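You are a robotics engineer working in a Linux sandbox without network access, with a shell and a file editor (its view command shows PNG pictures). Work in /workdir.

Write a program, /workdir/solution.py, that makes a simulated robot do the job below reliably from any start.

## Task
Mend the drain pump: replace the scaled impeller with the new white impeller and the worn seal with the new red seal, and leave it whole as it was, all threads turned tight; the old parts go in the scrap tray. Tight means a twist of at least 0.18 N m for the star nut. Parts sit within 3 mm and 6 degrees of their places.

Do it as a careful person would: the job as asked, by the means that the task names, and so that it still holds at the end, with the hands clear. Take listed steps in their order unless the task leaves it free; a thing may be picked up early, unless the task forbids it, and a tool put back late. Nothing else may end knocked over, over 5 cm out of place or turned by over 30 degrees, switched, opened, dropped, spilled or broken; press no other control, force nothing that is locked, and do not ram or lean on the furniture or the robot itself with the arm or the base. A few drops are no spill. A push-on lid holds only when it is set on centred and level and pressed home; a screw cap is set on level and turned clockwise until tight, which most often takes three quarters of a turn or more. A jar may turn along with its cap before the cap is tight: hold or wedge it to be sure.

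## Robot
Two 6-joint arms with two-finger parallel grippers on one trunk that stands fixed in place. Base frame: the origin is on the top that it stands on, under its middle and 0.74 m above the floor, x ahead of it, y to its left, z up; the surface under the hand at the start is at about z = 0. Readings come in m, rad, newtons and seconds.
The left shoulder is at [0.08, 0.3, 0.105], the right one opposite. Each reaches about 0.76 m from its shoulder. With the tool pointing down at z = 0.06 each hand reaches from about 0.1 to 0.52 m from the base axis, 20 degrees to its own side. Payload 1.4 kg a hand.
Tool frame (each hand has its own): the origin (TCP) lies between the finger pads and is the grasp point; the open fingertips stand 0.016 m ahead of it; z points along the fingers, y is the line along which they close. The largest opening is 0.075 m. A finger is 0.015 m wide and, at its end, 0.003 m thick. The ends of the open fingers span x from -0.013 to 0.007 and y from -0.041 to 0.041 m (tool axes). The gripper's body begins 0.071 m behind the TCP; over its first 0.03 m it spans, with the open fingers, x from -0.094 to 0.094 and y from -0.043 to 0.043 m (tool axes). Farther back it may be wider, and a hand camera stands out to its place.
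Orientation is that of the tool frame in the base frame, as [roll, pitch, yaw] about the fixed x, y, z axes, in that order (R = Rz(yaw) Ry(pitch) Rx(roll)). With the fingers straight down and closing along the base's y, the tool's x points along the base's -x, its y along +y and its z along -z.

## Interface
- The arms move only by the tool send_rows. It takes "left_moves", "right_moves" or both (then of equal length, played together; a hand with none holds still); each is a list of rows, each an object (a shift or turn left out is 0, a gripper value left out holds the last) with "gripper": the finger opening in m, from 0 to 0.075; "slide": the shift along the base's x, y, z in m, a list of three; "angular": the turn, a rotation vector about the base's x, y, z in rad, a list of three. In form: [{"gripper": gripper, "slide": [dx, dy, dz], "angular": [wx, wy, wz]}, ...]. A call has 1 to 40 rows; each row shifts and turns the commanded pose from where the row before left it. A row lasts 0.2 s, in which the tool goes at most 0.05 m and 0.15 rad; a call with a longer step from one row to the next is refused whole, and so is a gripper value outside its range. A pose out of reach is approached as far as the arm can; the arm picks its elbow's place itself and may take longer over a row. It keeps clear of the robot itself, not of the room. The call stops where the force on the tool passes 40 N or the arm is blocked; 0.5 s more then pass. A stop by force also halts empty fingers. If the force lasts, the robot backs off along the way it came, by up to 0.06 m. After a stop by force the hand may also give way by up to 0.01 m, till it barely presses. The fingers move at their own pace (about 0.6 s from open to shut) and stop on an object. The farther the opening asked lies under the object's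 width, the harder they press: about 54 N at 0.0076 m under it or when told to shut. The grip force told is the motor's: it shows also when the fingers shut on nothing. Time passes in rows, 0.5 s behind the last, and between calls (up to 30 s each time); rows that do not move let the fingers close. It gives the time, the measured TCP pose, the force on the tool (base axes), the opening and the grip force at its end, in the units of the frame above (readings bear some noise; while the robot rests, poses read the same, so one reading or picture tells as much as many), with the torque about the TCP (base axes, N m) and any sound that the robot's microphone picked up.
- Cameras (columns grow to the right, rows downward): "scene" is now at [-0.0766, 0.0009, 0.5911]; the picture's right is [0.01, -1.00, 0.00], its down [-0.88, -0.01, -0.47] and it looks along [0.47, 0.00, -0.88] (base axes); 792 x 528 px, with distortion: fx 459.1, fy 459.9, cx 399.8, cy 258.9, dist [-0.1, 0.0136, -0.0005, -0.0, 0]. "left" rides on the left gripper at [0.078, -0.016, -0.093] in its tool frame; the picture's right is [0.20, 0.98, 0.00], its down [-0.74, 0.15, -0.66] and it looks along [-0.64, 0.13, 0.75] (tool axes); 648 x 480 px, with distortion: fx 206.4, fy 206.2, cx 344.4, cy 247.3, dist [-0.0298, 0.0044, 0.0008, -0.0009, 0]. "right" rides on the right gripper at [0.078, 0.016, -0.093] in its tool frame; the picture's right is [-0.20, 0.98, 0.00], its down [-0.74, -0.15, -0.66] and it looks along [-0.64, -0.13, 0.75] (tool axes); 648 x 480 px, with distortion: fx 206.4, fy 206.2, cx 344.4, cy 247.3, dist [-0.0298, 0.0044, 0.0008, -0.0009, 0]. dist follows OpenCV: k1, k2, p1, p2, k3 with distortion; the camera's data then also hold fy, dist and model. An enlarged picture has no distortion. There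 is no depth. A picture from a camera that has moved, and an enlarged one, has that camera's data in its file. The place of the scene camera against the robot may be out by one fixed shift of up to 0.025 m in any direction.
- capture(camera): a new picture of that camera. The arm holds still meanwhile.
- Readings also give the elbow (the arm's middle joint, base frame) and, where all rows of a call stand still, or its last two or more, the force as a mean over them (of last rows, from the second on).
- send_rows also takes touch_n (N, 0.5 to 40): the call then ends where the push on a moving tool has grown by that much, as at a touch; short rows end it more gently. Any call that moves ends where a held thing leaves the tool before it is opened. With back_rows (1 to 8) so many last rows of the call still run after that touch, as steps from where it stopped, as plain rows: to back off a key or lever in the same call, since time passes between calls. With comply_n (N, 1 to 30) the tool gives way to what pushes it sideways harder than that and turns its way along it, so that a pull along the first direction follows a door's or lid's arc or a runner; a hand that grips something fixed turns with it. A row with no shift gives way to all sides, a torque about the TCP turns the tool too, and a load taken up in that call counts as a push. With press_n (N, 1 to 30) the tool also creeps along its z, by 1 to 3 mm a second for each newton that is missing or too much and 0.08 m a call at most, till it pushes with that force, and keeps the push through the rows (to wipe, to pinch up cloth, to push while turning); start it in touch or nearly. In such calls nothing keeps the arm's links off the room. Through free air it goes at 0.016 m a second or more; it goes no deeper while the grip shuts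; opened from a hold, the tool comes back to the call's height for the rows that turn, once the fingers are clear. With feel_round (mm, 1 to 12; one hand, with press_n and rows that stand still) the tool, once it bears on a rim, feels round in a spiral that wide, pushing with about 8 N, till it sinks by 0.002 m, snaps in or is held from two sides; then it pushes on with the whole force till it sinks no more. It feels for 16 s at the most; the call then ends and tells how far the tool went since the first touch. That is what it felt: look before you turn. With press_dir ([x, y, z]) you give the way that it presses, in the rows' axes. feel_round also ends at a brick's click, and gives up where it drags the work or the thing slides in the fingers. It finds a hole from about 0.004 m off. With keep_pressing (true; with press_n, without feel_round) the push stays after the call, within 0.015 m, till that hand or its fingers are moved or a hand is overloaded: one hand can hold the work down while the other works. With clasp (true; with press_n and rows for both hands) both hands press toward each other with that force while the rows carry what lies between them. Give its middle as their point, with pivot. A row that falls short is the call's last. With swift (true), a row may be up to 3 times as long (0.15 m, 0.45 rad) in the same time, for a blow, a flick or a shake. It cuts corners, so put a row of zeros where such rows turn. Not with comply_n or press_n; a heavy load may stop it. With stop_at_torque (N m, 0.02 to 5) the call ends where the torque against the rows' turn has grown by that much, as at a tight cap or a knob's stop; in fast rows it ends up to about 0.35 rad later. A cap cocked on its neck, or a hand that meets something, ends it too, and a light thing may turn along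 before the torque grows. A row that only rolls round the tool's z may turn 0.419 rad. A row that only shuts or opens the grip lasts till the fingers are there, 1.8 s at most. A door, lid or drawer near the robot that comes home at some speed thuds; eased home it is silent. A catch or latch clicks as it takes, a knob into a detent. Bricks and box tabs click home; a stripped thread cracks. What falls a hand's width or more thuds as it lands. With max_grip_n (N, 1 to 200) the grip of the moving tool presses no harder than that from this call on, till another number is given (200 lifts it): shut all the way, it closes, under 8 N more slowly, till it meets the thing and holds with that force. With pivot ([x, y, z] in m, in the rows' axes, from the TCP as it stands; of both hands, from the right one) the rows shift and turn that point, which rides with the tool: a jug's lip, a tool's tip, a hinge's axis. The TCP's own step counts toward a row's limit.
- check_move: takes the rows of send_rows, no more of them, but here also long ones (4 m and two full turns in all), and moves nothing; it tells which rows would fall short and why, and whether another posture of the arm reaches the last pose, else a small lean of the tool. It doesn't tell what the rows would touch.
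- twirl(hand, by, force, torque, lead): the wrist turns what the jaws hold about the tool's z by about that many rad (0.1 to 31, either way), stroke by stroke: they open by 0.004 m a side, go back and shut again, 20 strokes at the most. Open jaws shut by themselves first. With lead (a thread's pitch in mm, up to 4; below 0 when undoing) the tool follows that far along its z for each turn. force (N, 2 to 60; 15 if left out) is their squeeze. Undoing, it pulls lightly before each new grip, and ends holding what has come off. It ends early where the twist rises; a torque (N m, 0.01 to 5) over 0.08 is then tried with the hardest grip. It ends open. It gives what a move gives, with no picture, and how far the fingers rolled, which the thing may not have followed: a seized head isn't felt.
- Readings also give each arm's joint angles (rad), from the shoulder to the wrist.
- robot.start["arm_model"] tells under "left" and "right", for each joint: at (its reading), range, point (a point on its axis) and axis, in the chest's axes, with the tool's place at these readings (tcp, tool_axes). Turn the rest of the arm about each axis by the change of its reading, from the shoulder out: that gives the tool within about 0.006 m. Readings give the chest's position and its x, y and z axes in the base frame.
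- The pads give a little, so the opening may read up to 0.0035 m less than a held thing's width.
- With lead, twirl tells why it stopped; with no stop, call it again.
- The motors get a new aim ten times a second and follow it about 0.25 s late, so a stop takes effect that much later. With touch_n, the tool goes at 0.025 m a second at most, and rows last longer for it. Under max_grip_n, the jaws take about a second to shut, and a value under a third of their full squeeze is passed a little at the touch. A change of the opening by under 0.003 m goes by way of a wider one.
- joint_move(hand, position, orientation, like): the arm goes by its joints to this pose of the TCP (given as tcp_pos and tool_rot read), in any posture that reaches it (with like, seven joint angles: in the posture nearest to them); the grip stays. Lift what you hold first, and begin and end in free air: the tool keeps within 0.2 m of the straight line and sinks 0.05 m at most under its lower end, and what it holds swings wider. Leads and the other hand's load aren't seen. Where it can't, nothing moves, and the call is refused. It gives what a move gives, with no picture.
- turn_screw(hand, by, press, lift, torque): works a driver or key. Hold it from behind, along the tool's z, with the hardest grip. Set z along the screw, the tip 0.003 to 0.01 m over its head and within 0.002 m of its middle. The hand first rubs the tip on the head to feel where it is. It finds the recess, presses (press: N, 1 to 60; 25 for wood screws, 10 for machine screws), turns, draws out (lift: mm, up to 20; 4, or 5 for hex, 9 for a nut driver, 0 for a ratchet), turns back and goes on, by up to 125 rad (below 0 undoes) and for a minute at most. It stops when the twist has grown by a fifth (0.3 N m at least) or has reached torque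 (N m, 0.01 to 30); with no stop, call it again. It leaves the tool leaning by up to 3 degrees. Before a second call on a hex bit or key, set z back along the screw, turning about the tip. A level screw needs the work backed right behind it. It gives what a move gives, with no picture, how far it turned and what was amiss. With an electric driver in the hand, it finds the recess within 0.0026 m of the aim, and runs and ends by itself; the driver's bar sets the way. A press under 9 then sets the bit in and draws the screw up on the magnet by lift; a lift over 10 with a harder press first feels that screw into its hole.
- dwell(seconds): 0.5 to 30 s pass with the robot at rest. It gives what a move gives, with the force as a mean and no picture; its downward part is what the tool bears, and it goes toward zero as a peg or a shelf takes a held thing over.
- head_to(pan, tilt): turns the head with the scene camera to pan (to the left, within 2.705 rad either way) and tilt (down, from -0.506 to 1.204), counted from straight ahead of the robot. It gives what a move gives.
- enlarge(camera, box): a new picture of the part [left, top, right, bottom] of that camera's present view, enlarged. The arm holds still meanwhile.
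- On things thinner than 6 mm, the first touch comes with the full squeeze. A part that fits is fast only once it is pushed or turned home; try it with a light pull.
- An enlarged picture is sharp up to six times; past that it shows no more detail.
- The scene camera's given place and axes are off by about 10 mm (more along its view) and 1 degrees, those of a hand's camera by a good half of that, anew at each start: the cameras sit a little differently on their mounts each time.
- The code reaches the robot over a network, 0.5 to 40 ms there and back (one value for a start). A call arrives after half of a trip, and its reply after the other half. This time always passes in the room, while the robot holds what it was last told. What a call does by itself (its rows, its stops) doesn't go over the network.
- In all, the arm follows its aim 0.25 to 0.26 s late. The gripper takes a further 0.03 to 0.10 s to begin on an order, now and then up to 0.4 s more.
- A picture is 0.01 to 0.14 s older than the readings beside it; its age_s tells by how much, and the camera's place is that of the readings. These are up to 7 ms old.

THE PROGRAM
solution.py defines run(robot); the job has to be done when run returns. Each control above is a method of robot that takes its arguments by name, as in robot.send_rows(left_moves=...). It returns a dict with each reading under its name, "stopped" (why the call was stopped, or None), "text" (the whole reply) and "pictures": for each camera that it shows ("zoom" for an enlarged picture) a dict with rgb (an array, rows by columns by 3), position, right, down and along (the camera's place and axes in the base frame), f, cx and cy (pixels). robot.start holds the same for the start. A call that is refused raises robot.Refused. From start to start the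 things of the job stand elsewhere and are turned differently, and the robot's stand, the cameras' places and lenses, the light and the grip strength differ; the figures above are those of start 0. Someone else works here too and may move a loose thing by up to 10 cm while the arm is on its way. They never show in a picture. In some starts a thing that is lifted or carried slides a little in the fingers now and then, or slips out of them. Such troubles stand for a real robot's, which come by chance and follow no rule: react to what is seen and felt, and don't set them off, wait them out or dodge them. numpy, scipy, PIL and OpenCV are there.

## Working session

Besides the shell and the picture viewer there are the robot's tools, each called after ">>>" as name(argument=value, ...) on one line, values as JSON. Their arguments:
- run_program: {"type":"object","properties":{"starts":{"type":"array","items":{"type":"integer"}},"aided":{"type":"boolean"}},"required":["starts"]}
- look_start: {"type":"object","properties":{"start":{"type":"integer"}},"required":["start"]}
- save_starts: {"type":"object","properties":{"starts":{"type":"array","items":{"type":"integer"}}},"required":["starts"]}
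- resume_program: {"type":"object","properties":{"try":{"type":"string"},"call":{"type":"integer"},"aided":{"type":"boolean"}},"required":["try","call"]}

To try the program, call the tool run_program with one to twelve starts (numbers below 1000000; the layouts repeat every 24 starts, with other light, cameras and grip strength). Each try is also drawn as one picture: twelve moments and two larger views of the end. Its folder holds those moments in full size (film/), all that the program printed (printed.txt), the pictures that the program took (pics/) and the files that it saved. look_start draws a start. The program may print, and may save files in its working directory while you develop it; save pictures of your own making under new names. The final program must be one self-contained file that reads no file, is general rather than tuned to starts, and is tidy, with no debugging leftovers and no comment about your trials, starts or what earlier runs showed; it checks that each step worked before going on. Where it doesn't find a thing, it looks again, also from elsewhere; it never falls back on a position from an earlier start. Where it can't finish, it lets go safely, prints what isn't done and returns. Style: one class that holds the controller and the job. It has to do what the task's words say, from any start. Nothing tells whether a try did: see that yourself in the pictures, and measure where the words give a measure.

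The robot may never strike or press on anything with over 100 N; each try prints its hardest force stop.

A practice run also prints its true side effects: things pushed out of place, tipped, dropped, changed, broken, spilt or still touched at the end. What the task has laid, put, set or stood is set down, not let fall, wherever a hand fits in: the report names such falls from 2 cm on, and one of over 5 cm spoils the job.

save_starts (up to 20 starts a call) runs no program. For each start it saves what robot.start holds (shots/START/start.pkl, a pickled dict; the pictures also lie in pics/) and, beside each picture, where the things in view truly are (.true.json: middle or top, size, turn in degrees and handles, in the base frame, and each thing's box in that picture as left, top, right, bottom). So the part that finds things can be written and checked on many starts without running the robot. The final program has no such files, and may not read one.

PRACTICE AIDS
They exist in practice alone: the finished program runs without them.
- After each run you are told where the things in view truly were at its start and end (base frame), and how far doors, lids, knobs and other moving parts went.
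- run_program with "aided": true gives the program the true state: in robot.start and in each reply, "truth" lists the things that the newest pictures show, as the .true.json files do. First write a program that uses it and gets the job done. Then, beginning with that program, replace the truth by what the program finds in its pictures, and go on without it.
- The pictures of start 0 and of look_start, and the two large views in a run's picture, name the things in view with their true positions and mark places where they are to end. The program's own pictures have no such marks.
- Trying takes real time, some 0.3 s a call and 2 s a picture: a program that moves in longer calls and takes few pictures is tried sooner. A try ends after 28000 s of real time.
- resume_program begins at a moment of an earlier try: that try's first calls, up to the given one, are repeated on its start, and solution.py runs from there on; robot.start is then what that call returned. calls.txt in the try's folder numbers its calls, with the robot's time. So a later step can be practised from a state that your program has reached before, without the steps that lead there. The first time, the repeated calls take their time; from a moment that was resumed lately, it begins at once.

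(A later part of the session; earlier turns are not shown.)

```bash
cd /workdir; cat src/a_geom.py src/b_parts.py
```

```text
"""Mend the drain pump: strip it, scrap the worn parts, fit the new ones, close it up.

Lengths are in millimetres and angles in radians; poses are 4 x 4 matrices.
"""
import cv2
import numpy as np
from scipy.spatial import ConvexHull
from scipy.spatial.transform import Rotation


# ---------------------------------------------------------------- rigid motions

def turn(vector):
    return cv2.Rodrigues(np.array(vector, float))[0]


def turn_of(rotation):
    skew = (rotation - rotation.T)[[2, 0, 1], [1, 2, 0]] / 2
    sine, cosine = np.linalg.norm(skew), (np.trace(rotation) - 1) / 2
    if cosine < -0.99:
        return Rotation.from_matrix(rotation).as_rotvec()
    return skew * np.arctan2(sine, cosine) / max(sine, 1e-12)


def pose(position=(0, 0, 0), rotation=np.eye(3)):
    matrix = np.eye(4)
    matrix[:3, :3], matrix[:3, 3] = rotation, position
    return matrix


def upright(position, yaw=0.0):
    return pose(position, turn([0, 0, yaw]))


def raised(matrix, height):
    return pose((0, 0, height)) @ matrix


def twist(step):
    return pose(step[:3], turn(step[3:]))


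def twist_of(matrix):
    return np.r_[matrix[:3, 3], turn_of(matrix[:3, :3])]


def inverse(matrix):
    return pose(-matrix[:3, :3].T @ matrix[:3, 3], matrix[:3, :3].T)


def apply(matrix, points):
    return np.asarray(points) @ matrix[:3, :3].T + matrix[:3, 3]


def squared_up(rotation):
    left, _, right = np.linalg.svd(rotation)
    return left @ right


def yaw_of(matrix):
    return np.arctan2(matrix[1, 0] - matrix[0, 1], matrix[0, 0] + matrix[1, 1])


def lean_of(matrix):
    return np.arccos(np.clip(matrix[2, 2], -1, 1))


def heading_of(matrix):
    return np.arctan2(matrix[1, 2], matrix[0, 2])


def wrapped(angle, period=2 * np.pi):
    return (angle + period / 2) % period - period / 2


def unit(vectors):
    return vectors / (np.linalg.norm(vectors, axis=-1, keepdims=True) + 1e-12)


# ---------------------------------------------------------------- shapes

def around(radius, z, count, at=(0, 0), lobes=0.0):
    angle = (np.arange(count) + 0.5) * 2 * np.pi / count
    radius = radius - lobes * np.cos(6 * angle)
    return np.c_[at[0] + radius * np.cos(angle), at[1] + radius * np.sin(angle), np.full(count, z)]


def outline(points):
    """A closed curve as rows of a point and its tangent."""
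    return np.c_[points, unit(np.roll(points, -1, 0) - np.roll(points, 1, 0))]


def circle(radius, z, count, at=(0, 0), lobes=0.0):
    return outline(around(radius, z, count, at, lobes))


def segment(start, end, count):
    start, span = np.array(start, float), np.subtract(end, start)
    return np.c_[start + (np.arange(count)[:, None] + 0.5) / count * span, np.tile(unit(span), (count, 1))]


def rectangle(x0, x1, y, z, count, corner=0.0):
    return np.vstack([segment((x, corner - y, z), (x, y - corner, z), count) for x in (x0, x1)]
                     + [segment((x0 + corner, s, z), (x1 - corner, s, z), count) for s in (-y, y)])


def spun(rows, angles):
    """Copies of points, or of points with tangents, turned about z."""
    rows = np.asarray(rows, float)
    return np.vstack([(rows.reshape(-1, 3) @ turn([0, 0, a]).T).reshape(rows.shape) for a in angles])


def tube(radius, z0, z1, at=(0, 0), bore=0.0):
    return ("tube", np.array(at, float), z0, z1, bore, radius)


def hull(corners):
    return ("hull", ConvexHull(corners).equations)


def box(low, high, yaw=0.0):
    corners = [(x, y, z) for x in (low[0], high[0]) for y in (low[1], high[1]) for z in (low[2], high[2])]
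    return hull(spun(corners, [yaw]))


def lathe(profile, count, at=(0, 0), lobes=0.0):
    """The corners of an (r, z) profile that runs anticlockwise, each with the normals of its two faces."""
    faces = unit(np.diff(np.array(profile, float), axis=0))
    rows = []
    for (radius, z), *pair in zip(profile[1:], faces, faces[1:]):
        curve = circle(radius, z, count, at, lobes)
        outward = np.cross(curve[:, 3:], (0, 0, 1))
        rows.append(np.hstack([curve] + [outward * dz - (0, 0, dr) for dr, dz in pair]))
    return np.vstack(rows)


def shape(curves=(), rims=(), rods=(), solids=(), **more):
    """What a camera sees of a thing: curves always, rims and rods (start, end, radius, count) in outline only."""
    curves, rims = np.vstack([np.empty((0, 6)), *curves]), np.vstack([np.empty((0, 12)), *rims])
    points = np.vstack([curves[:, :3], rims[:, :3]])
    return dict(curves=curves, rims=rims, points=points, rods=list(rods), solids=list(solids), **more)


def edges_from(thing, eye):
    rims = thing["rims"]
    toward = eye - rims[:, :3]
    rows = [thing["curves"], rims[(toward * rims[:, 6:9]).sum(1) * (toward * rims[:, 9:]).sum(1) < 0, :6]]
    for start, end, radius, count in thing["rods"]:
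        axis = segment(start, end, count)
        toward = eye - axis[0, :3]
        toward -= axis[0, 3:] * (toward @ axis[0, 3:])
        cosine = min(1.0, radius / np.linalg.norm(toward))
        aside = np.cross(axis[0, 3:], unit(toward)) * np.sqrt(1 - cosine ** 2)
        rows += [axis + np.r_[radius * (cosine * unit(toward) + side * aside), 0, 0, 0] for side in (1, -1)]
    return np.vstack(rows)


def through_disc(start, step, radius):
    a, b = (step * step).sum(1) + 1e-12, (start * step).sum(1)
    square = b * b - a * ((start * start).sum(1) - radius ** 2)
    root = np.sqrt(np.maximum(square, 0))
    return np.where(square > 0, (-b - root) / a, 9e9), np.where(square > 0, (root - b) / a, 9e9)


def hidden(points, eye, solids, skin):
    """Which points have a solid, shrunk by skin, between them and the eye."""
    ray = eye - points + 1e-9
    blocked = np.zeros(len(points), bool)
    for kind, *size in solids:
        if kind == "tube":
            at, z0, z1, bore, radius = size
            ends = (np.array([[z0 + skin], [z1 - skin]]) - points[:, 2]) / ray[:, 2]
            enter, leave = through_disc(points[:, :2] - at, ray[:, :2], radius - skin)
            enter, leave = np.maximum(enter, ends.min(0)).clip(0), np.minimum(leave, ends.max(0)).clip(None, 1)
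            hit = leave > enter
            if bore:
                first, last = through_disc(points[:, :2] - at, ray[:, :2], bore + skin)
                hit &= (enter < first) | (leave > last)
        else:
            normals, offsets = size[0][:, :3].T, size[0][:, 3]
            rate = ray @ normals
            meet = -(points @ normals + offsets + skin) / rate
            hit = np.where(rate >= 0, meet, 1).min(1).clip(None, 1) > np.where(rate < 0, meet, 0).max(1).clip(0)
        blocked |= hit
    return blocked


def distance_to(points, solids):
    """A lower bound of each point's distance from the solids; negative inside."""
    nearest = np.full(len(points), 1e3)
    for kind, *size in solids:
        if kind == "tube":
            at, z0, z1, bore, radius = size
            out = np.linalg.norm(points[:, :2] - at, axis=1)
            gap = np.max([out - radius, bore - out if bore else out - radius, z0 - points[:, 2], points[:, 2] - z1], 0)
        else:
            gap = (points @ size[0][:, :3].T + size[0][:, 3]).max(1)
        nearest = np.minimum(nearest, gap)
    return nearest


# ---------------------------------------------------------------- the gripper and the parts

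FINGER_CORNERS = np.array([[7.2, 2.5, 15.5], [7.4, 7.4, -12.0], [6.6, -0.1, 15.0], [-3.8, 0.1, 15.3], [-16.8, 0.1, 0.8],
                           [-52.1, 2.6, -38.0], [7.55, 22.0, -47.3], [-9, 0.1, 9.5], [7.3, 22.8, -48.7],
                           [6.3, 24.0, -70.1]])
FINGER_EDGES = [(-1, 0, 1, 14), (1, 0, 1, 14), (-1, 0, 2, 2), (1, 0, 2, 2), (1, 2, 3, 5), (1, 3, 4, 10), (1, 4, 5, 14),
                (-1, 7, 4, 6), (-1, 4, 5, 14), (-1, 1, 6, 14), (1, 1, 8, 14), (1, 8, 9, 10)]
FINGER_SECTIONS = [(15.5, -4, 2.5), (-12, -29, 7.4), (-70, -82, 30)]  # z, rearmost x, thickness


def finger_shape(hand, width):
    mirror = 1 if hand == "left" else -1
    corners = FINGER_CORNERS + [0, width / 2, 0]
    return shape([segment(*corners[[a, b]] * [1, side * mirror, 1], count) for side, a, b, count in FINGER_EDGES])


def finger_solids(width):
    return [hull([(x, side * (width / 2 + y), z) for z, rear, thick in FINGER_SECTIONS[k:k + 2]
                  for x in (rear, 7.4) for y in (0, thick)]) for side in (1, -1) for k in (0, 1)]


THIRDS, QUARTERS = np.radians([0, 120, 240]), np.radians([0, 90, 180, 270])
STUDS = spun([(58, 0, 0)], THIRDS)[:, :2]


def gripper_points(width):
    """Points all over the fingers, the gripper's body and its camera, in the tool's frame."""
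    z = np.linspace(15.5, -70, 15)
    rear, thick = (np.interp(-z, [-s[0] for s in FINGER_SECTIONS], [s[k] for s in FINGER_SECTIONS]) for k in (1, 2))
    fingers = [np.c_[rear + (7.4 - rear) * a, side * (width / 2 + thick * b), z]
               for side in (1, -1) for a in np.linspace(0, 1, 5) for b in (0, 0.5 + a / 2)]
    body = [(x, y, -71) for x in np.linspace(-94, 94, 15) for y in np.linspace(-1, 1, 9) * (66 if x < 10 else 36)]
    return np.vstack(fingers + [body, np.add(body, (0, 0, -30)), around(55, -170, 8)])


def on_x(points, height):
    """Points made round the z axis, laid round a level axis along x instead."""
    return points[:, [2, 0, 1]] + (0, 0, height)


def patch(xs, ys, z):
    return np.array([(x, y, z) for x in xs for y in ys], float)


SEAL_SECTION = [(24.7, 0), (27.3, 0), (28.45, 1.15), (28.45, 4.5), (27.3, 5.65), (24.7, 5.65), (23.4, 4.35), (23.4, 1.3)]
ARM_OF_RING = np.vstack([segment((26, y, 3.85), (49, y, 3.85), 10) for y in (-6.95, 6.95)]
                        + [circle(3.75, 3.85, 12, (58, 0)), circle(10.05, 3.85, 28, (58, 0))[np.r_[:10, 18:28]]])
VANE = np.vstack([segment((7, y, 43.7), (18.8, y, 43.7), 6) for y in (-0.93, 0.93)]
                 + [segment((18.8, y, 36.5), (18.8, y, 43.5), 3) for y in (-0.93, 0.93)])

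# colour: what marks show and gaps do not. period: the turn that leaves it looking the same, 0 if any does.
# grip: height of the TCP above its foot. behind: how far off the TCP the pads hold it best.
# entry: how far above its seat it first meets the pump. rests: tilts and spins in which it stays when it has fallen.
# waist: where along its axis the pads take it then. bulk: what the hand keeps clear of, if more than its solids.
PUMP = shape(
    curves=[rectangle(-89.6, 79.8, 84.65, 11.9, 30), circle(20.3, 67.5, 30)]
    + [circle(5.05, 13.2, 16, (x, y)) for x in (-81, 71) for y in (-76, 76)]
    + [circle(r, z, count, at) for at in STUDS for r, z, count in ((8, 88.5, 20), (2, 103.5, 8))],
    rods=[((*at, 14), (*at, 80), 4.85, 14) for at in STUDS],
    solids=[tube(25.5, 12, 56), tube(23.2, 56, 67, bore=20.3), box((-52, -16, 12), (-44, 16, 82)),
            box((-20, -28, 12), (52, 28, 46)), box((-89.6, -84.6, 0), (79.8, 84.6, 11.9))]
    + [tube(r, z0, z1, at) for at in STUDS for r, z0, z1 in ((4.85, 12, 86), (8, 85.5, 88.5), (3, 88, 103.5))],
    colour="pale", period=2 * np.pi, marks=rectangle(-82, 72, 77, 12, 6, 10)[:, :3],
    gaps=rectangle(-100, 90, 95, 12, 6)[:, :3])
NUT = shape(
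    rims=[lathe([(0, 12), (11.6, 12), (13, 13.7), (13, 23.65), (11.15, 26), (0, 26)], 60, lobes=0.92),
          lathe([(0, 0), (7.5, 0), (7.5, 12)], 24)],
    solids=[tube(7.5, 0, 12), tube(12, 13, 24), tube(10.3, 24, 26)],
    colour="dark", period=np.pi / 3, marks=np.vstack([around(9, 22, 10), around(4, 22, 4)]), gaps=around(21, 16, 14),
    grip=21, behind=3, width=25.2, opening=40, entry=11.5, body=around(14, 26, 12),
    waist=18, rests=[(0, 0), (1.17, 0), (1.57, 0), (np.pi, 0)])
RING = shape(
    curves=[circle(24.55, 18, 48), circle(18.75, 18, 48), spun(ARM_OF_RING, THIRDS)],
    solids=[tube(24.5, 0, 17.9, bore=18.8)] + [box((22, -7, 0), (50, 7, 3.8), a) for a in THIRDS]
    + [tube(10, 0, 3.8, at, 3.8) for at in STUDS],
    colour="pale", period=2 * np.pi / 3,
    marks=np.vstack([around(21.6, 18, 12), spun(patch((40, 46, 51, 65), (-3, 3), 4), THIRDS)]),
    gaps=spun(np.vstack([patch((44, 58), (-18, 18), 4), patch((-42, -58), (-10, 10), 4)]), THIRDS),
    grip=23, width=49.5, opening=64, entry=34, waist=11, rests=[(0, 0), (np.pi, 0)],
    body=np.vstack([around(25, 18, 12), spun(patch((38, 52, 67), (-9, 9), 4), THIRDS)]))
HOUSING = shape(
    curves=[circle(13.9, 61, 48), circle(18.1, 59.2, 48), circle(28.6, 25.5, 60), circle(28.6, 0, 60),
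            outline(on_x(around(9.5, -65.7, 30), 11.9))],
    rods=[((0, 0, 29), (0, 0, 58), 18.1, 8), ((0, 0, 2), (0, 0, 24), 28.6, 6), ((-31, 0, 11.9), (-57, 0, 11.9), 9.05, 26)],
    solids=[tube(18, 25, 59), tube(28.4, 0, 25.3), hull(on_x(np.vstack([around(9, x, 12) for x in (-66, 0)]), 11.9))],
    colour="cream", period=2 * np.pi,
    marks=np.vstack([around(23, 27, 12), patch((-38, -46, -54, -60), (-4, 4), 16)]),
    gaps=np.vstack([around(44, 22, 12)[np.r_[:5, 7:12]], patch((-50, -60), (-19, 19), 12)]),
    grip=55, width=35.5, opening=52, entry=19, body=np.vstack([around(29, 27, 14), patch((-44, -66), (-10, 10), 22)]),
    waist=46, rests=[(0, 0), (1.6, 1.87), (1.6, -1.87), (1.87, 1.87), (1.87, -1.87), (np.pi, 0)])
SEAL = shape(
    rims=[lathe(SEAL_SECTION + SEAL_SECTION[:2], 60)], solids=[tube(27.3, 1.3, 4.3, bore=24.7)],
    colour="red", period=0, marks=around(26, 4, 20), gaps=np.vstack([around(16, 4, 8), around(36, 4, 12)]),
    grip=11.5, width=56, opening=68, entry=11.5, body=around(29, 5, 14), waist=2.8, rests=[(0, 0)])
IMPELLER = shape(
    curves=[circle(5.2, 54, 16), circle(6.2, 53, 16), circle(19.05, 36, 40), circle(19.05, 33, 40), circle(9.95, 1.3, 20),
            spun(VANE, QUARTERS)],
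    rods=[((0, 0, 3), (0, 0, 32), 9.95, 10), ((0, 0, 44), (0, 0, 52), 6.2, 4)],
    solids=[tube(9.8, 1.5, 33), tube(18.9, 33, 36), tube(6.1, 36, 53)]
    + [box((-18.7, -0.9, 36), (18.7, 0.9, 43.6), a) for a in QUARTERS[:2]],
    colour="white", period=np.pi / 2, marks=np.vstack([around(15, 39, 12), around(7, 42, 6)]), gaps=around(27, 39, 16),
    grip=62.5, width=11.5, opening=26, entry=31, body=around(19, 46, 10),
    waist=52, rests=[(0, 0), (1.29, 0), (2.3, 0)])
TRAY = shape(
    curves=[rectangle(-85, 85, 60, 30, 20, 12)], solids=[box((-85, -60, 0), (85, 60, 4))]
    + [box((-85, 56, 0), (85, 60, 29.5), a) for a in (0, np.pi)] + [box((81, -60, 0), (85, 60, 29.5), a) for a in (0, np.pi)],
    bulk=[box((-85, -60, 0), (85, 60, 4))] + [box(low, (89, 64, 37), a) for low in ((-89, 52, 0), (77, -64, 0)) for a in (0, np.pi)],
    colour="yellow", period=np.pi, marks=rectangle(-78, 78, 53, 28, 7)[:, :3], gaps=rectangle(-94, 94, 69, 24, 7)[:, :3])
STAND = shape(
    curves=[rows for s in (1, -1) for rows in (
        segment((33, 200 * s, 2), (87, 200 * s, 2), 16), segment((26, 340 * s, 2), (26, 390 * s, 2), 8),
        *[segment((x, 208 * s, 2), (x, 260 * s, 2), 12) for x in (26, 94)],
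        *[circle(3.1, 2, 6, (x, y * s)) for x in (40, 80) for y in (210, 250)])])
STAND_SOLIDS = [tube(55, 0, 60), tube(48, 0, 600), tube(52, 0, 140, (60, 300)), tube(52, 0, 140, (60, -300))]

# Each part's shape and its seat on the pump.
NUTS = ["first nut", "second nut", "third nut"]
PARTS = {name: (NUT, pose((*at, 92))) for name, at in zip(NUTS, STUDS)} | {
    "clamp ring": (RING, pose((0, 0, 88.1))), "housing": (HOUSING, pose((0, 0, 61))),
    "worn seal": (SEAL, pose((0, 0, 56.3))), "red seal": (SEAL, pose((0, 0, 56.3))),
    "scaled impeller": (IMPELLER, pose((0, 0, 26))), "white impeller": (IMPELLER, pose((0, 0, 26))),
    "scrap tray": (TRAY, None)}
OLD_COLOURS = {"worn seal": "pale", "scaled impeller": "tan"}
SPARE_BLOCK_HEIGHT = 17.6

# Ranges of blueness, greenness and brightness, as logarithms and relative to the table top.
COLOURS = dict(
    table=((-0.17, 0.15), (-0.07, 0.07), (-0.7, 0.4)), pale=((-0.8, -0.2), (-0.1, 0.1), (-0.45, 1)),
    white=((-0.62, -0.22), (-0.08, 0.08), (-0.1, 1)), cream=((-0.9, -0.42), (-0.05, 0.14), (-0.4, 1)),
    dark=((-0.9, -0.22), (-0.12, 0.12), (-3, -0.4)), red=((-4, -0.85), (-2, -0.2), (-1, 1)),
    yellow=((-4, -1.0), (0.2, 2), (-1, 1)), tan=((-1.4, -0.72), (-0.16, 0.11), (-1.6, 0.6)),
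    brass=((-4, -0.85), (0.04, 2), (-3, 1.5)))
```

```bash
cd /workdir; cat src/c_vision.py
```

```text
# ---------------------------------------------------------------- fitting shapes to pictures

def view_of(picture):
    """An undistorted picture with its camera's data."""
    rgb = picture["rgb"].astype(np.float32)
    axes = squared_up(np.column_stack([picture["right"], picture["down"], picture["along"]]))
    return dict(rgb=rgb, f=float(picture["f"]), centre=np.array([picture["cx"], picture["cy"]], float),
                size=np.array(rgb.shape[1::-1]), camera=pose(np.array(picture["position"]) * 1e3, axes), slopes={})


def project(view, points):
    return points[..., :2] / np.maximum(points[..., 2:], 1.0) * view["f"] + view["centre"]


def sample(image, pixels):
    rows = pixels.reshape(len(pixels), -1, 2).astype(np.float32)
    return cv2.remap(image, rows, None, cv2.INTER_LINEAR).reshape(*pixels.shape[:-1], -1)


def edge_strength(view, pixels, normals, blur):
    """The picture's slope across and along each edge, at a row of pixels for each edge point."""
    if blur not in view["slopes"]:
        smooth = cv2.GaussianBlur(np.sqrt(view["rgb"] + 4) * 16, (0, 0), blur)
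        view["slopes"][blur] = [cv2.Sobel(smooth, cv2.CV_32F, *order) / 8 for order in ((1, 0), (0, 1))]
    gx, gy = (sample(slope, pixels) for slope in view["slopes"][blur])
    nx, ny = normals.T[:, :, None, None].astype(np.float32)
    return np.linalg.norm(gx * nx + gy * ny, axis=-1), np.linalg.norm(gy * nx - gx * ny, axis=-1)


def visible_edges(view, thing, placed, others):
    """placed takes the thing into the camera's frame; others are (solids, placed) that may hide it."""
    eye = inverse(placed)[:3, 3]
    edges = edges_from(thing, eye)
    points = apply(placed, edges[:, :3])
    pixels = project(view, points)
    seen = (points[:, 2] > 20) & ((pixels > 3) & (pixels < view["size"] - 4)).all(1)
    seen &= ~hidden(edges[:, :3], eye, thing["solids"], 0.25)
    for solids, other in others:
        back = inverse(other)
        seen &= ~hidden(apply(back, points), back[:3, 3], solids, -0.7)
    return edges[seen]


def drawn(view, edges, placed):
    pixels = project(view, apply(placed, edges[:, :3]))
    along = unit(project(view, apply(placed, edges[:, :3] + 0.1 * edges[:, 3:])) - pixels)
    return pixels, np.c_[-along[:, 1], along[:, 0]]


def nearest_edges(view, pixels, normals, reach):
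    """How far along its normal each point finds an edge in the picture, and how surely."""
    blur = 1.0 if reach < 5 else 1.5
    steps = np.arange(-reach - 1, reach + 1.1, 0.5)
    across, along = edge_strength(view, pixels[:, None] + steps[:, None] * normals[:, None], normals, blur)
    middle = across[:, 1:-1]
    peak = (middle >= across[:, :-2]) & (middle > across[:, 2:]) & (middle > 1.5 / blur) & (middle > 2 * along[:, 1:-1])
    merit = np.where(peak, np.sqrt(middle) * np.exp(-1.5 * (steps[1:-1] / reach) ** 2), 0)
    best, found = merit.argmax(1) + 1, merit.max(1) > 0
    before, top, after = (across[np.arange(len(best)), best + k] for k in (-1, 0, 1))
    offset = steps[best] + 0.25 * (before - after) / np.minimum(before - 2 * top + after, -1e-6)
    return np.where(found, offset, 0), np.where(found, top * blur / (top * blur + 4), 0)


def refine(view, thing, placed, others, spread, expected=None, reaches=(8, 6, 4, 3, 2, 2)):
    """Pull a shape onto the picture's edges; gives its pose, the share of edges met and the fit's covariance."""
    expected = placed if expected is None else expected
    prior, damping = np.diag(1 / np.square(spread)), np.diag([0, 0, 0, 0, 0, 1e4])
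    for reach in reaches:
        edges = visible_edges(view, thing, placed, others)
        if len(edges) < 20:
            return placed, 0.0, np.linalg.inv(prior)
        pixels, normals = drawn(view, edges, placed)
        offset, sureness = nearest_edges(view, pixels, normals, reach)
        targets = pixels + normals * offset[:, None]
        for _ in range(3):
            points = apply(placed, edges[:, :3])
            miss = ((targets - project(view, points)) * normals).sum(1)
            pull = np.c_[normals, -(normals * points[:, :2]).sum(1) / points[:, 2]] @ placed[:3, :3]
            pull *= view["f"] / points[:, 2:]
            jacobian = np.c_[pull, np.cross(edges[:, :3], pull)]
            weighted = jacobian.T * sureness / (1 + (miss / (0.3 * reach)) ** 2) ** 2
            covariance = np.linalg.inv(weighted @ jacobian + prior + damping)
            placed = placed @ twist(covariance @ (weighted @ miss - prior @ twist_of(inverse(expected) @ placed)))
    return placed, float(np.mean((sureness > 0) & (np.abs(miss) < 1.2))), covariance


def edge_support(view, pixels, normals, blur):
    across, along = edge_strength(view, pixels, normals, blur)
    clean = np.maximum(across - 1.5 * along, 0)
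    return (clean / (clean + 2)).mean(0)


def slide(view, thing, guesses, others, span, keep):
    """Slide each guessed pose up to span pixels over the picture; gives the best few."""
    steps = np.arange(-span, span + 0.1, max(2, span / 16))
    shifts = np.stack(np.meshgrid(steps, steps), -1).reshape(-1, 2)
    found = []
    for placed in guesses:
        edges = visible_edges(view, thing, placed, others)
        if len(edges) >= 20:
            edges = edges[::len(edges) // 150 + 1]
            pixels, normals = drawn(view, edges, placed)
            support = edge_support(view, pixels[:, None] + shifts, normals, 2.5)
            middle = apply(placed, edges[:, :3]).mean(0)
            ray = unit(np.r_[(project(view, middle) + shifts[support.argmax()] - view["centre"]) / view["f"], 1])
            found.append((support.max(), pose(rotation=turn(np.cross(unit(middle), ray))) @ placed))
    return [placed for _, placed in sorted(found, key=lambda item: -item[0])[:keep]]


def best_turn(view, thing, placed, others, within):
    """Turn a thing about its own axis to where the picture shows what stands out from its round body."""
    def support(turned):
        edges = visible_edges(view, thing, turned, others)
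        edges = edges[np.abs((unit(edges[:, :2]) * edges[:, 3:5]).sum(1)) + np.abs(edges[:, 5]) > 0.05]
        if len(edges) == 0:
            return 0.0
        pixels, normals = drawn(view, edges, turned)
        return (edge_support(view, pixels[:, None], normals, 2.5)[0] - 0.15) * len(edges)

    return max((placed @ upright((0, 0, 0), yaw) for yaw in np.linspace(-within, within, 61 if within < 1 else 281)), key=support)


def best_fit(view, thing, guesses, others, spread, expected=None):
    fits = [refine(view, thing, placed, others, spread, expected) for placed in guesses]
    return max(fits, key=lambda fit: fit[1], default=(expected, 0.0, None))


def tints(rgb):
    red, green, blue = np.log(cv2.GaussianBlur(rgb.astype(np.float32), (0, 0), 0.8) + 3).transpose(2, 0, 1)
    return np.dstack([blue - red, green - (red + blue) / 2, (red + green + blue) / 3])


def table_tint(rgb):
    """The tint of the blue table top, which fills much of a picture; other colours are judged against it."""
    pixels = tints(rgb).reshape(-1, 3)
    bluish = pixels[(pixels[:, 0] > 0.1) & (np.abs(pixels[:, 1]) < 0.1) & (pixels[:, 2] > 4)]
    return np.median(bluish[np.abs(bluish[:, 0] - np.percentile(bluish[:, 0], 85)) < 0.08], axis=0)


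def colour_map(view, colour):
    """How well each pixel matches a colour, from 0 to 1."""
    tint, (low, high) = tints(view["rgb"]) - view["table"], np.array(COLOURS[colour], np.float32).T
    return (np.minimum(tint - low, high - tint) / (0.1, 0.04, 0.16) + 0.5).clip(0, 1).min(-1).astype(np.float32)


def colour_at(view, matches, points):
    return sample(matches, project(view, apply(inverse(view["camera"]), points)))[..., 0]


def collar_agreement(view, where):
    """How well a picture agrees with where a nut would show its brass collar and where its head."""
    collar = np.vstack([around(radius, z, 12) for radius, z in ((5.5, 0), (7.5, 2), (7.5, 5), (7.5, 8))])
    head = np.vstack([around(radius, z, 12) for radius, z in ((10.5, 12), (12, 15), (12, 22), (8, 26), (4, 26))])
    points, eye = np.vstack([collar, head]), apply(inverse(where), view["camera"][:3, 3])
    brass = colour_at(view, colour_map(view, "brass"), apply(where, points))
    return np.r_[brass[:len(collar)], 1 - brass[len(collar):]][~hidden(points, eye, NUT["solids"], 0.4)].mean()


def colour_spots(view, thing, level, middle, half, keep):
    """The upright poses within half of middle at which the picture's colours agree best with a thing."""
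    matches, step = colour_map(view, thing["colour"]), 2.0
    size = np.abs(thing["gaps"][:, :2]).max() * 1.5 // step + 1
    xs, ys = (middle[k] + step * np.arange(-size - half[k] // step, size + half[k] // step + 1) for k in (0, 1))
    flat = np.stack(np.meshgrid(xs, ys, [level + np.median(thing["marks"][:, 2])], indexing="ij"), -1)[:, :, 0]
    above = cv2.GaussianBlur(colour_at(view, matches, flat), (0, 0), 0.8)
    yaws = np.arange(0, thing["period"], 0.1) if thing["period"] > 2 else np.zeros(1)
    scores = []
    for yaw in yaws:
        kernel = np.zeros((int(2 * size + 1),) * 2, np.float32)
        for points, weight in ((thing["marks"], 1), (thing["gaps"], -1)):
            np.add.at(kernel, tuple(np.rint(spun(points, [yaw])[:, :2] / step + size).astype(int).T), weight / len(points))
        scores.append(cv2.matchTemplate(above, kernel, cv2.TM_CCORR))
    scores, spots = np.array(scores), []
    for _ in range(keep):
        k, i, j = np.unravel_index(scores.argmax(), scores.shape)
        spots.append((scores[k, i, j], upright((xs[i + int(size)], ys[j + int(size)], level), yaws[k])))
        alike = np.abs(wrapped(yaws - yaws[k], max(thing["period"], 1))) < 0.6
        scores[alike, max(0, i - 7):i + 8, max(0, j - 7):j + 8] = -1
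    return spots


def ways_to_lie(part, eye, cells, covered):
    """How a part may lie in the middle of a square of ground cells, given which are covered (1) and which bare (-1)
    as seen from eye: (agreement, pose), best first."""
    inner, ways = cells[8:-8, 8:-8], []
    middle, step = cells[len(cells) // 2, len(cells) // 2], cells[1, 0, 0] - cells[0, 0, 0]
    for tilt, spin in part["rests"]:
        rest, turns = lying(part, turn([0, tilt, 0]) @ turn([0, 0, spin])), []
        period = 2 * np.pi if on_its_side(rest) else part["period"] if part["period"] > 2 else 0.1
        for yaw in np.arange(0, period, 0.2):
            where = upright(middle, yaw) @ rest
            cover = hidden(apply(inverse(where), inner.reshape(-1, 3)), apply(inverse(where), eye), part["solids"], -0.7)
            cover = cover.reshape(inner.shape[:2]).astype(np.float32)
            if cover.any():
                shift = np.rint(np.argwhere(cover).mean(0) - len(cover) // 2).astype(int)
                cover = np.roll(cover, -shift, (0, 1))
                border = cv2.dilate(cover, np.ones((5, 5))) - cv2.dilate(cover, np.ones((2, 2)))
                scores = cv2.matchTemplate(covered, cover / cover.sum() - border / border.sum(), cv2.TM_CCORR) / 2
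                best = np.subtract(np.unravel_index(scores.argmax(), scores.shape), 8 + shift)
                turns.append((scores.max(), pose((*best * step, 0)) @ where))
        peaks = [way for k, way in enumerate(turns) if way[0] >= max(turns[k - 1][0], turns[(k + 1) % len(turns)][0])]
        ways += sorted(peaks, key=lambda way: -way[0])[:3]
    return sorted(ways, key=lambda way: -way[0])[:8]
```

```bash
cd /workdir; cat src/d_arm.py
```

```text
# ---------------------------------------------------------------- arm kinematics

JOINTS = [0, 1, 3, 4, 5, 6]
DOWN = np.diag([-1.0, 1.0, -1.0])
PINCH, FINGERTIP = 11.0, 16.0  # along the fingers from the TCP


def arm_from(start, hand):
    model, chest = start["arm_model"][hand], np.array(start["chest position"])
    return dict(at=np.array(model["at"])[JOINTS], range=np.array(model["range"])[JOINTS],
                points=(np.array(model["point"])[JOINTS] + chest) * 1e3, axes=unit(np.array(model["axis"])[JOINTS]),
                tool=pose((np.array(model["tcp"]) + chest) * 1e3, squared_up(np.array(model["tool_axes"]).T)))


def forward(arm, joints):
    """The tool's pose, with a point on each joint's axis and its direction."""
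    rotation, shift, points, axes = np.eye(3), np.zeros(3), [], []
    for point, axis, angle in zip(arm["points"], arm["axes"], joints - arm["at"]):
        points.append(rotation @ point + shift)
        axes.append(rotation @ axis)
        rotation = rotation @ turn(axis * angle)
        shift = points[-1] - rotation @ point
    return pose(shift, rotation) @ arm["tool"], np.array(points), np.array(axes)


def bearing(arm, position):
    x, y = position[:2] - arm["points"][0, :2]
    return np.arctan2(y, x)


def wrist_of(arm, tool):
    """The tool's lean (a level rotation vector) and roll, seen from the arm's own plane."""
    rotation = turn([0, 0, -bearing(arm, tool[:3, 3])]) @ tool[:3, :3] @ DOWN
    roll = yaw_of(rotation)
    return np.r_[turn_of(rotation @ turn([0, 0, -roll]))[:2], roll]


def tool_at(arm, position, wrist):
    return pose(position, turn([0, 0, bearing(arm, position)]) @ turn([*wrist[:2], 0]) @ turn([0, 0, wrist[2]]) @ DOWN)


def joints_for(arm, tool):
    """Joint angles for a pose, limits aside, and whether they reach it."""
    swivel, roll = bearing(arm, tool[:3, 3]) * arm["axes"][0, 2], -wrist_of(arm, tool)[2] * arm["axes"][5] @ arm["tool"][:3, 2]
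    joints = np.array([swivel, 0.1, 1.7, 1.3, np.pi / 2, roll])
    weights = np.array([1, 1, 1, 200, 200, 200])
    for _ in range(25):
        reached, points, axes = forward(arm, joints)
        miss = np.r_[tool[:3, 3] - reached[:3, 3], turn_of(tool[:3, :3] @ reached[:3, :3].T)] * weights
        if np.abs(miss).max() < 1e-2:
            return joints, True
        jacobian = np.c_[np.cross(axes, reached[:3, 3] - points), axes] * weights
        step = np.linalg.solve(jacobian @ jacobian.T + 10 * np.eye(6), jacobian @ miss)
        joints = joints + step / max(1, np.abs(step).max() / 0.5)
    return joints, False


def between(first, last, length, angle=0.13):
    """Poses from first (left out) to last, no farther apart than length and angle."""
    shift, spin = last[:3, 3] - first[:3, 3], turn_of(last[:3, :3] @ first[:3, :3].T)
    count = int(max(np.linalg.norm(shift) / length, np.linalg.norm(spin) / angle)) + 1
    return [pose(first[:3, 3] + shift * t, turn(spin * t) @ first[:3, :3]) for t in np.arange(1, count + 1) / count]



# ---------------------------------------------------------------- how parts lie and are held

def tipped(where):
    return lean_of(where) > 0.3


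def on_its_side(where):
    return tipped(where) and lean_of(where) < 2.8


def settled(seen):
    return seen if tipped(seen) else upright(seen[:3, 3], yaw_of(seen))


def lying(part, rotation):
    """The pose of a part, turned thus, on level ground at the origin."""
    points = part["points"] @ rotation.T
    return pose(-np.r_[points[:, :2].mean(0), points[:, 2].min()], rotation) if tipped(rotation) else pose(rotation=rotation)


def nearest_turn(part, goal, now):
    """The goal, turned as near to the part's present yaw as its symmetry allows."""
    gap = yaw_of(now) - yaw_of(goal)
    return goal @ upright((0, 0, 0), gap - (wrapped(gap, part["period"]) if part["period"] > 2 else 0))


def shift_of(part, old, new):
    """The least level motion that takes a part from one pose to another."""
    waist = (0, 0, part.get("waist", 0))
    if on_its_side(old):
        yaw = heading_of(new) - heading_of(old)
    else:
        yaw = 0 if tipped(old) else yaw_of(nearest_turn(part, new, old)) - yaw_of(old)
    return upright(apply(new, waist), yaw) @ pose(-apply(old, waist))


def grip_pose(part, where, yaw, tilt):
    """The tool on a part that is at where, tilted about the line between the pads."""
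    rotation = turn([0, 0, yaw]) @ turn([0, -tilt, 0]) @ DOWN
    if tipped(where):
        pinch = apply(where, (0, 0, part["waist"]))
        pinch[2] = max(pinch[2], apply(where, part["points"])[:, 2].min() + 7 + 4 * abs(tilt))
        return pose(pinch, rotation) @ pose((-1.5, 0, -PINCH))
    height = part["grip"] - PINCH + (4.5 if part is SEAL and where[2, 3] < 14 else 7 * tilt if part is IMPELLER else 0)
    return pose(where[:3, 3] + (0, 0, height), rotation) @ pose((part.get("behind", 0), 0, -PINCH))


def footing(part, grasp):
    """The ground under a held part, in the tool's frame, with the part as upright as the hand's bulk allows."""
    excess = lean_of(grasp @ pose(rotation=DOWN)) - 0.62 - part["waist"] / 125
    if excess < 0:
        return grasp
    tilt = max(excess, min((rest for rest, _ in part["rests"] if rest > excess - 0.2), default=excess))
    rotation = turn(-tilt * unit(np.cross((0, 0, 1), -grasp[2, :3])))
    return grasp @ inverse(lying(part, rotation))
```

```bash
cd /workdir; sed -n 1,380p src/e_job.py
```

```text
# ---------------------------------------------------------------- the job

HANDS = ("left", "right")
TRAVEL_HEIGHT = 185.0
GRIP_FORCE, FIRM_GRIP_FORCE = 25, 50
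SNUG, TIGHT = 0.15, 0.35  # N m; a nut counts as tight from 0.18
STROKE = 2.0  # the wrist rolls this far to either side
EASY_ROLL = 0.4  # near the middle of its roll the wrist reaches highest
PITCH = 1.0
CELL = 4.0
MAP_X, MAP_Y = np.arange(-100, 620, CELL), np.arange(-820, 820, CELL)


class PumpRepair:
    """Both arms' controller and the job. LookupError asks for another try at a step, RuntimeError ends the job."""

    def __init__(self, robot):
        self.robot = robot
        self.reading = dict(robot.start)
        self.lenses = {name: {k: v for k, v in picture.items() if k != "rgb"} | {"size": picture["rgb"].shape[1::-1]}
                       for name, picture in robot.start["pictures"].items()}
        self.arms = {hand: arm_from(robot.start, hand) for hand in HANDS}
        self.command = {hand: self.reckoned(hand) for hand in HANDS}
        # What each arm's own reckoning is off by: six joint angles, then a shift.
        self.error = {hand: np.zeros(9) for hand in HANDS}
        self.doubt = {hand: np.diag([0.03] * 6 + [3.0] * 3) ** 2 for hand in HANDS}
        self.eye = {}
        self.table = {}
        self.scene_fix = np.eye(4)
        self.pump = None
        self.where = {}
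        self.fitted = NUTS + ["clamp ring", "housing", "worn seal", "scaled impeller"]
        self.free = np.zeros((len(MAP_X), len(MAP_Y)), bool)
        self.tall = None
        self.hand = self.main = None
        self.held = self.grasp = self.dropped = None
        self.fallen = set()

    # ------------------------------------------------------------ moving

    def reckoned(self, hand):
        rotation = Rotation.from_euler("xyz", self.reading[hand + "_tool_rot"]).as_matrix()
        return pose(np.array(self.reading[hand + "_tcp_pos"]) * 1e3, rotation)

    def to_true(self, hand, reckoned):
        arm, error = self.arms[hand], self.error[hand]
        return pose(error[6:]) @ forward(arm, joints_for(arm, reckoned)[0] + error[:6])[0]

    def motor_angles(self, hand, tool):
        """What the joints read when the tool truly is at a pose, and whether there is such a posture."""
        error = self.error[hand]
        joints, found = joints_for(self.arms[hand], pose(-error[6:]) @ tool)
        return joints - error[:6], found

    def to_reckoned(self, hand, tool):
        return forward(self.arms[hand], self.motor_angles(hand, tool)[0])[0]

    def tool(self):
        return self.to_true(self.hand, self.reckoned(self.hand))

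    def aim(self):
        return self.to_true(self.hand, self.command[self.hand])

    def width(self):
        return self.reading[self.hand + "_gripper_width"] * 1e3

    def room(self, hand, tool):
        """The least angle left to any joint's limit; negative for a pose out of reach."""
        (joints, found), (low, high) = self.motor_angles(hand, tool), self.arms[hand]["range"].T
        return np.minimum(joints - low, high - joints).min() if found else -1.0

    def rows(self, steps):
        """Rows for steps that are poses, or finger openings."""
        rows, last = [], self.command[self.hand]
        for step in steps:
            if np.isscalar(step):
                rows.append({"gripper": step / 1e3})
            else:
                step = self.to_reckoned(self.hand, step)
                rows.append({"slide": ((step[:3, 3] - last[:3, 3]) / 1e3).tolist(),
                             "angular": turn_of(step[:3, :3] @ last[:3, :3].T).tolist()})
                last = step
        return rows, last

    def play(self, steps, **options):
        """Run the steps; gives the reason if the robot stopped short."""
        hand = self.hand
        for first in range(0, len(steps), 40):
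            rows, last = self.rows(steps[first:first + 40])
            reply = self.robot.send_rows(**{hand + "_moves": rows}, **options)
            self.reading.update(reply)
            short = reply["stopped"] or ("out of reach" in reply["text"] or "would meet" in reply["text"]) and "out of reach"
            self.command[hand] = self.reckoned(hand) if short else last
            if short:
                self.note("short", short, reply["text"].split("\n")[-1])  #D
            if "left the tool" in str(short) or self.held and self.width() < PARTS[self.held][0]["width"] - 7:
                if self.held:
                    self.where[self.held] = self.tool() @ self.grasp
                    self.fallen.add(self.held)
                    self.dropped, self.held = self.held, None
                raise LookupError("a part slipped out of the fingers")
            if short:
                return short
        return None

    def move(self, goal, length=8.0):
        stopped = self.play(between(self.aim(), goal, length) + [goal])
        if stopped:
            raise LookupError(f"the {self.hand} arm was stopped: {stopped}")

    def lag(self):
        """How far the hand stands above its command, as it does when something bears it."""
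        return self.tool()[2, 3] - self.aim()[2, 3]

    def lower(self, depth):
        """Go down in short steps until something bears the hand, and leave a light pressure; tells whether it does."""
        heights = [self.tool()[2, 3]]
        for _ in range(int(depth // 3) + 3):
            self.play([raised(self.aim(), -3)])
            heights.append(self.tool()[2, 3])
            if len(heights) > 2 and heights[-3] - heights[-1] < 2 and self.lag() > 7.5:
                self.play([raised(self.aim(), self.lag() - 5)])
                return True
        return False

    def squeeze(self, name, force=GRIP_FORCE):
        """Close the fingers on a part and make sure that it is between them."""
        self.play([0], max_grip_n=force)
        if abs(self.width() - PARTS[name][0]["width"]) > 3:
            raise LookupError(f"the fingers missed the {name}")

    def release(self, opening):
        self.held = None
        self.play([opening])

    def eased(self, hand, tool):
        """The pose, leaning and then shifted outward as far as the wrist needs to get there."""
        arm = self.arms[hand]
        for _ in range(12):
            excess = self.motor_angles(hand, tool)[0][3] - arm["range"][3, 1] + 0.04
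            if excess < 0.005:
                break
            position, wrist = tool[:3, 3].copy(), wrist_of(arm, tool)
            outward = position[:2] - arm["points"][0, :2]
            if wrist[1] > -0.2 or np.linalg.norm(outward) > 210:
                wrist[1] -= min(0.8 * excess, 0.08)
            else:
                position[:2] += unit(outward) * 300 * excess
            tool = tool_at(arm, position, wrist)
        return tool

    def rise(self, height, length=8.0):
        self.move(self.eased(self.hand, raised(self.aim(), height)), length)

    def route(self, hand, start, goal):
        """Straight up, across above everything and round the mast and the arm's foot, then straight down."""
        arm, foot = self.arms[hand], self.arms[hand]["points"][0, :2]
        tops = [raised(end, max(0, TRAVEL_HEIGHT - end[2, 3])) for end in (start, goal)]
        first, last = (np.r_[top[:3, 3], wrist_of(arm, top)] for top in tops)
        angles, bow, across = [bearing(arm, end) for end in (first, last)], np.zeros(6), []
        if np.ptp(angles) > 2.5:
            bow[:2] = foot + 150 * np.array([np.cos(np.mean(angles)), np.sin(np.mean(angles))]) - (first + last)[:2] / 2
        for t in np.linspace(0, 1, int(max(np.abs(last - first) / (25, 25, 25, 0.2, 0.2, 0.2))) + 2):
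            point = first + t * (last - first) + bow * np.sin(np.pi * t)
            for centre, keep in ((np.zeros(2), 150), (foot, 210)):
                keep = min(keep, *(np.linalg.norm(end[:2] - centre) + 300 * u for end, u in ((first, t), (last, 1 - t))))
                point[:2] = centre + unit(point[:2] - centre) * max(keep, np.linalg.norm(point[:2] - centre))
            across.append(tool_at(arm, point[:3], point[3:]))
        corners = between(start, tops[0], 22)[:-1] + across + across[-1:] + between(tops[1], goal, 22)
        corners = [start] + [self.eased(hand, corner) for corner in corners]
        return [step for pair in zip(corners, corners[1:]) for step in between(*pair, 38)]

    def travel(self, goal, opening=None):
        for _ in range(3):
            steps = self.route(self.hand, self.aim(), goal)
            if opening is not None:
                steps.insert(int(np.argmax([step[2, 3] > TRAVEL_HEIGHT - 1 for step in steps])) + 1, opening)
            stopped = self.play(steps + steps[-1:] * 2)
            if stopped != "out of reach":
                break
        if stopped:
            raise LookupError(f"the {self.hand} arm was stopped: {stopped}")
        if self.lag() > 10 and self.reading[self.hand + "_ft_force"][2] > 8:
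            raise LookupError(f"the {self.hand} hand has come down on something")
        self.take_up_slack(0.7)

    def take_up_slack(self, share):
        """Follow the robot's own command, which shows in where the hand comes to rest in free air."""
        gap = twist_of(inverse(self.command[self.hand]) @ self.reckoned(self.hand))
        if np.linalg.norm(gap[:3]) > 8 or np.linalg.norm(gap[3:]) > 0.06:
            self.note("slack", gap)  #D
            share = 1.0
        self.command[self.hand] = self.command[self.hand] @ twist(share * gap)

    def allowed(self, goal):
        """Whether the arm can go to a pose without meeting the robot itself."""
        steps = self.route(self.hand, self.aim(), goal)[::-3][::-1]
        reply = self.robot.check_move(**{self.hand + "_moves": self.rows(steps[-40:])[0]})
        self.note("allowed", reply["text"][:150]) if "short" in reply["text"] else None  #D
        return "fall short" not in reply["text"]

    def perch(self, hand, outward, radius=250.0, lean=0.25):
        """A pose above the table, at a bearing that is counted away from the other arm."""
        arm = self.arms[hand]
        angle = outward if hand == "left" else -outward
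        position = arm["points"][0, :2] + radius * np.array([np.cos(angle), np.sin(angle)])
        return tool_at(arm, np.r_[position, TRAVEL_HEIGHT], (0, -lean, 0))

    def over_pump(self, short):
        """A perch from which the hand sees the pump, short of it by so much."""
        arm, side = self.arms[self.hand], 1 if self.hand == "left" else -1
        reach = np.linalg.norm(self.pump[:2, 3] - arm["points"][0, :2])
        return self.perch(self.hand, side * bearing(arm, self.pump[:3, 3]), max(reach - short, 170), 0.15)

    def rest(self):
        self.travel(self.perch(self.hand, 1.0), 75)

    def use(self, hand):
        """Put the arm that worked last aside and get this one ready."""
        if self.hand not in (None, hand):
            self.rest()
        self.hand = hand
        if hand not in self.eye:
            self.calibrate()

    # ------------------------------------------------------------ seeing

    def picture(self, camera, window=None, tag=""):
        window = [0, 0, *self.lenses[camera]["size"]] if window is None else window
        self.robot.tag = tag  #D
        view = view_of(self.robot.enlarge(camera=camera, box=[int(edge) for edge in window])["pictures"]["zoom"])
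        if camera not in self.table:
            self.table[camera] = table_tint(view["rgb"])
        view["name"], view["table"], view["fingers"] = camera, self.table[camera], []
        if camera == "scene":
            view["camera"] = view["camera"] @ self.scene_fix
        elif camera in self.eye:
            view["camera"] = self.tool() @ inverse(self.eye[camera])
            view["fingers"] = [(finger_solids(self.width()), self.eye[camera])]
        return view

    def close_up(self, camera, points, tag=""):
        """An enlarged picture of the part of a camera's view that holds these points, given in its own frame."""
        lens = self.lenses[camera]
        size, points = np.array(lens["size"]), points[points[:, 2] > 20]
        if len(points) == 0:
            return self.picture(camera, None, tag)
        pixels = (points[:, :2] / points[:, 2:] * lens["f"] + (lens["cx"], lens["cy"])).clip(0, size)
        half = size * np.clip(((np.ptp(pixels, axis=0) + 24) / size).max(), 0.22, 1) / 2
        middle = ((pixels.min(0) + pixels.max(0)) / 2).clip(half, size - half)
        return self.picture(camera, np.r_[middle - half, middle + half], tag)

    def look_at(self, points, tag=""):
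        return self.close_up(self.hand, apply(self.eye[self.hand] @ inverse(self.tool()), points), tag)

    def hiders(self, view, but, camera=None):
        """All that may hide a thing in a picture, as solids with their poses in the camera's frame."""
        into = inverse(view["camera"] if camera is None else camera)
        others = [(PARTS[name][0]["solids"], into @ self.where[name]) for name in self.fitted if name != but]
        if but != "pump":
            others.append((PUMP["solids"], into @ self.pump))
        if self.held not in (None, but) and view["fingers"]:
            others.append((PARTS[self.held][0]["solids"], self.eye[self.hand] @ self.grasp))
        return others + view["fingers"]

    def calibrate(self):
        """Find where the hand's camera truly sits, by the fingers, and how far the arm is off, by the pump."""
        hand, arm = self.hand, self.arms[self.hand]
        toward = bearing(arm, self.pump[:3, 3]) * (1 if hand == "left" else -1)
        for outward in (toward + 0.7, toward + 1.2, 1.0, 0.0):
            self.travel(self.perch(hand, outward, 220, 0.2), 75)
            view = self.picture(hand, [170, 170, 540, 444], "finger")
            fingers, given = finger_shape(hand, self.width()), inverse(view["camera"]) @ self.reckoned(hand)
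            edges = visible_edges(view, fingers, given, ())
            steps = np.arange(-15, 15.1, 1.5)
            shifts = np.stack(np.meshgrid(steps, steps, steps), -1).reshape(-1, 3)
            support = edge_support(view, project(view, apply(given, edges[:, None, :3] + shifts)),
                                   drawn(view, edges, given)[1], 3.0)
            guesses = [given @ pose(shifts[k]) for k in np.argsort(-support)[:5]]
            eye, share, _ = best_fit(view, fingers, guesses, (), [10] * 3 + [0.005] * 3)
            self.note("eye", share, twist_of(inverse(given) @ eye))  #D
            if share > 0.75:
                break
        else:
            raise RuntimeError(f"the {hand} camera does not show its fingers")
        self.eye[hand] = eye
        sightings = 0
        for short, roll in ((30, 0.0), (-20, 0.9), (-20, -0.9), (60, 0.0), (0, 0.0)):
            self.travel(self.over_pump(short) @ upright((0, 0, 0), roll))
            view = self.picture(hand, tag="calib")
            if self.sight_pump(view, lost=sightings == 0):
                self.map_table(view)
                sightings += 1
            if sightings == 3:
                return
        raise RuntimeError(f"the {hand} camera does not find the pump")

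    def sight_pump(self, view, lost=False):
        """Place the camera by the pump in its picture, and learn from that how far the arm is off."""
        hand, arm, error = self.hand, self.arms[self.hand], self.error[self.hand]
        placed = inverse(view["camera"]) @ self.pump
        spread, share = [20] * 3 + [0.06] * 3, 0
        for span in (70,) if lost else (0, 30):
            others = self.hiders(view, "pump")
            tries = [(z, a) for z in (-10, 0, 10) for a in np.arange(-3, 4) * 0.04] if lost else [(0, 0)]
            guesses = [placed @ upright((0, 0, z), a) for z, a in tries]
            fit = best_fit(view, PUMP, slide(view, PUMP, guesses, others, span, 6) if span else guesses, others, spread)
            if fit[1] > 0:
                others = self.hiders(view, "pump", self.pump @ inverse(fit[0]))
                seen, share, covariance = refine(view, PUMP, fit[0], others, spread, reaches=(4, 3, 2, 2))
            if share > 0.7:
                break
        if share < 0.6:
            self.note("pump not seen", share)  #D
            return False
        view["camera"] = self.pump @ inverse(seen)
        self.doubt[hand] += np.diag([0.0015] * 6 + [0.5] * 3) ** 2
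        joints, before = joints_for(arm, self.reckoned(hand))[0], error.copy()
        for _ in range(2):
            tool, points, axes = forward(arm, joints + error[:6])
            miss = twist_of(inverse(self.pump) @ view["camera"] @ self.eye[hand] @ inverse(pose(error[6:]) @ tool) @ self.pump)
            self.note("pump q%.2f" % share, "miss", miss * [1, 1, 1, 57, 57, 57]) if _ == 0 else None  #D
            jacobian = np.c_[np.r_[np.cross(axes, self.pump[:3, 3] - points), np.eye(3)] @ self.pump[:3, :3],
                             np.r_[axes, np.zeros((3, 3))] @ self.pump[:3, :3]].T
            noise = covariance + np.diag([0.4] * 3 + [0.002] * 3) ** 2
            gain = self.doubt[hand] @ jacobian.T @ np.linalg.inv(jacobian @ self.doubt[hand] @ jacobian.T + noise)
            error[:] = before + gain @ (miss + jacobian @ (error - before))
        self.doubt[hand] -= gain @ jacobian @ self.doubt[hand]
        return True

    def look_at_pump(self, tag="pump"):
        """A picture of the pump and the fingers, with the camera placed by the pump."""
        points = np.vstack([apply(self.pump, PUMP["curves"][:, :3]), apply(self.tool(), around(32, 0, 8))])
        for view in (lambda: self.look_at(points, tag), lambda: self.picture(self.hand, tag=tag)):
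            view = view()
            if self.sight_pump(view):
                return view
        raise LookupError("the pump is not in sight")

    def sight_part(self, view, name, expected, spread, span=0):
        """Fit a part near its expected pose; gives its pose and the share of its edges that were met."""
        part, others = PARTS[name][0], self.hiders(view, name)
        placed, period = inverse(view["camera"]) @ expected, part["period"]
        spread = [spread[0]] * 2 + [spread[1]] + [spread[2]] * 2 + [1.0]
        guesses = [placed @ upright((0, 0, 0), a) for a in (np.arange(4) * period / 4 if 0 < period < 2 else [0])]
        if span:
            guesses += slide(view, part, [guess @ pose((0, 0, z)) for guess in guesses for z in (-5, 0, 5)], others, span, 4)
        fits = [best_fit(view, part, guesses, others, spread, placed)]
        if period and part is not TRAY and fits[0][1] > 0.2:
            turned = best_turn(view, part, fits[0][0], others, period / 2 if span or period < 2 else 0.3)
            placed = placed @ upright((0, 0, 0), yaw_of(inverse(placed) @ turned))
            fits.append(refine(view, part, turned, others, spread, placed))
        fit = max(fits, key=lambda fit: fit[1])
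        if 0.2 < fit[1] < 0.75:
            guesses = slide(view, part, [fit[0] @ pose((0, 0, z)) for z in (-3, 0, 3)], others, 12, 3)
            fit = max(fit, best_fit(view, part, guesses, others, spread, placed), key=lambda fit: fit[1])
        return view["camera"] @ fit[0], fit[1]

    def sight_held(self):
        """Measure how the part sits in the fingers."""
        view = self.close_up(self.hand, apply(self.eye[self.hand] @ self.grasp, self.extent(self.held)), "held")
        tool = self.tool()
        seen, share = self.sight_part(view, self.held, tool @ self.grasp, (1.5, 1.5, 0.015))
        for tilt in (0.0, 0.25, -0.25, 0.5, -0.5):
            if share < 0.7:
                swung = pose((0, 0, PINCH), turn([0, tilt, 0])) @ pose((0, 0, -PINCH))
                fit = self.sight_part(view, self.held, tool @ swung @ self.grasp, (6, 6, 0.15), 40)
                seen, share = fit if fit[1] > share + 0.1 else (seen, share)
        self.note("held q%.2f" % share, "moved", twist_of(inverse(self.grasp) @ inverse(tool) @ seen) * [1, 1, 1, 57, 57, 57])  #D
        if share > 0.5:
            self.grasp = inverse(tool) @ seen

    def held_over_pump(self):
        """Where the held part is, measured against the pump."""
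        camera = self.look_at_pump("align")["camera"]
        self.sight_held()
        return camera @ self.eye[self.hand] @ self.grasp

    def sight_loose(self, name):
        """Measure closely a loose part that is about where it is thought to be; tells whether it is."""
```

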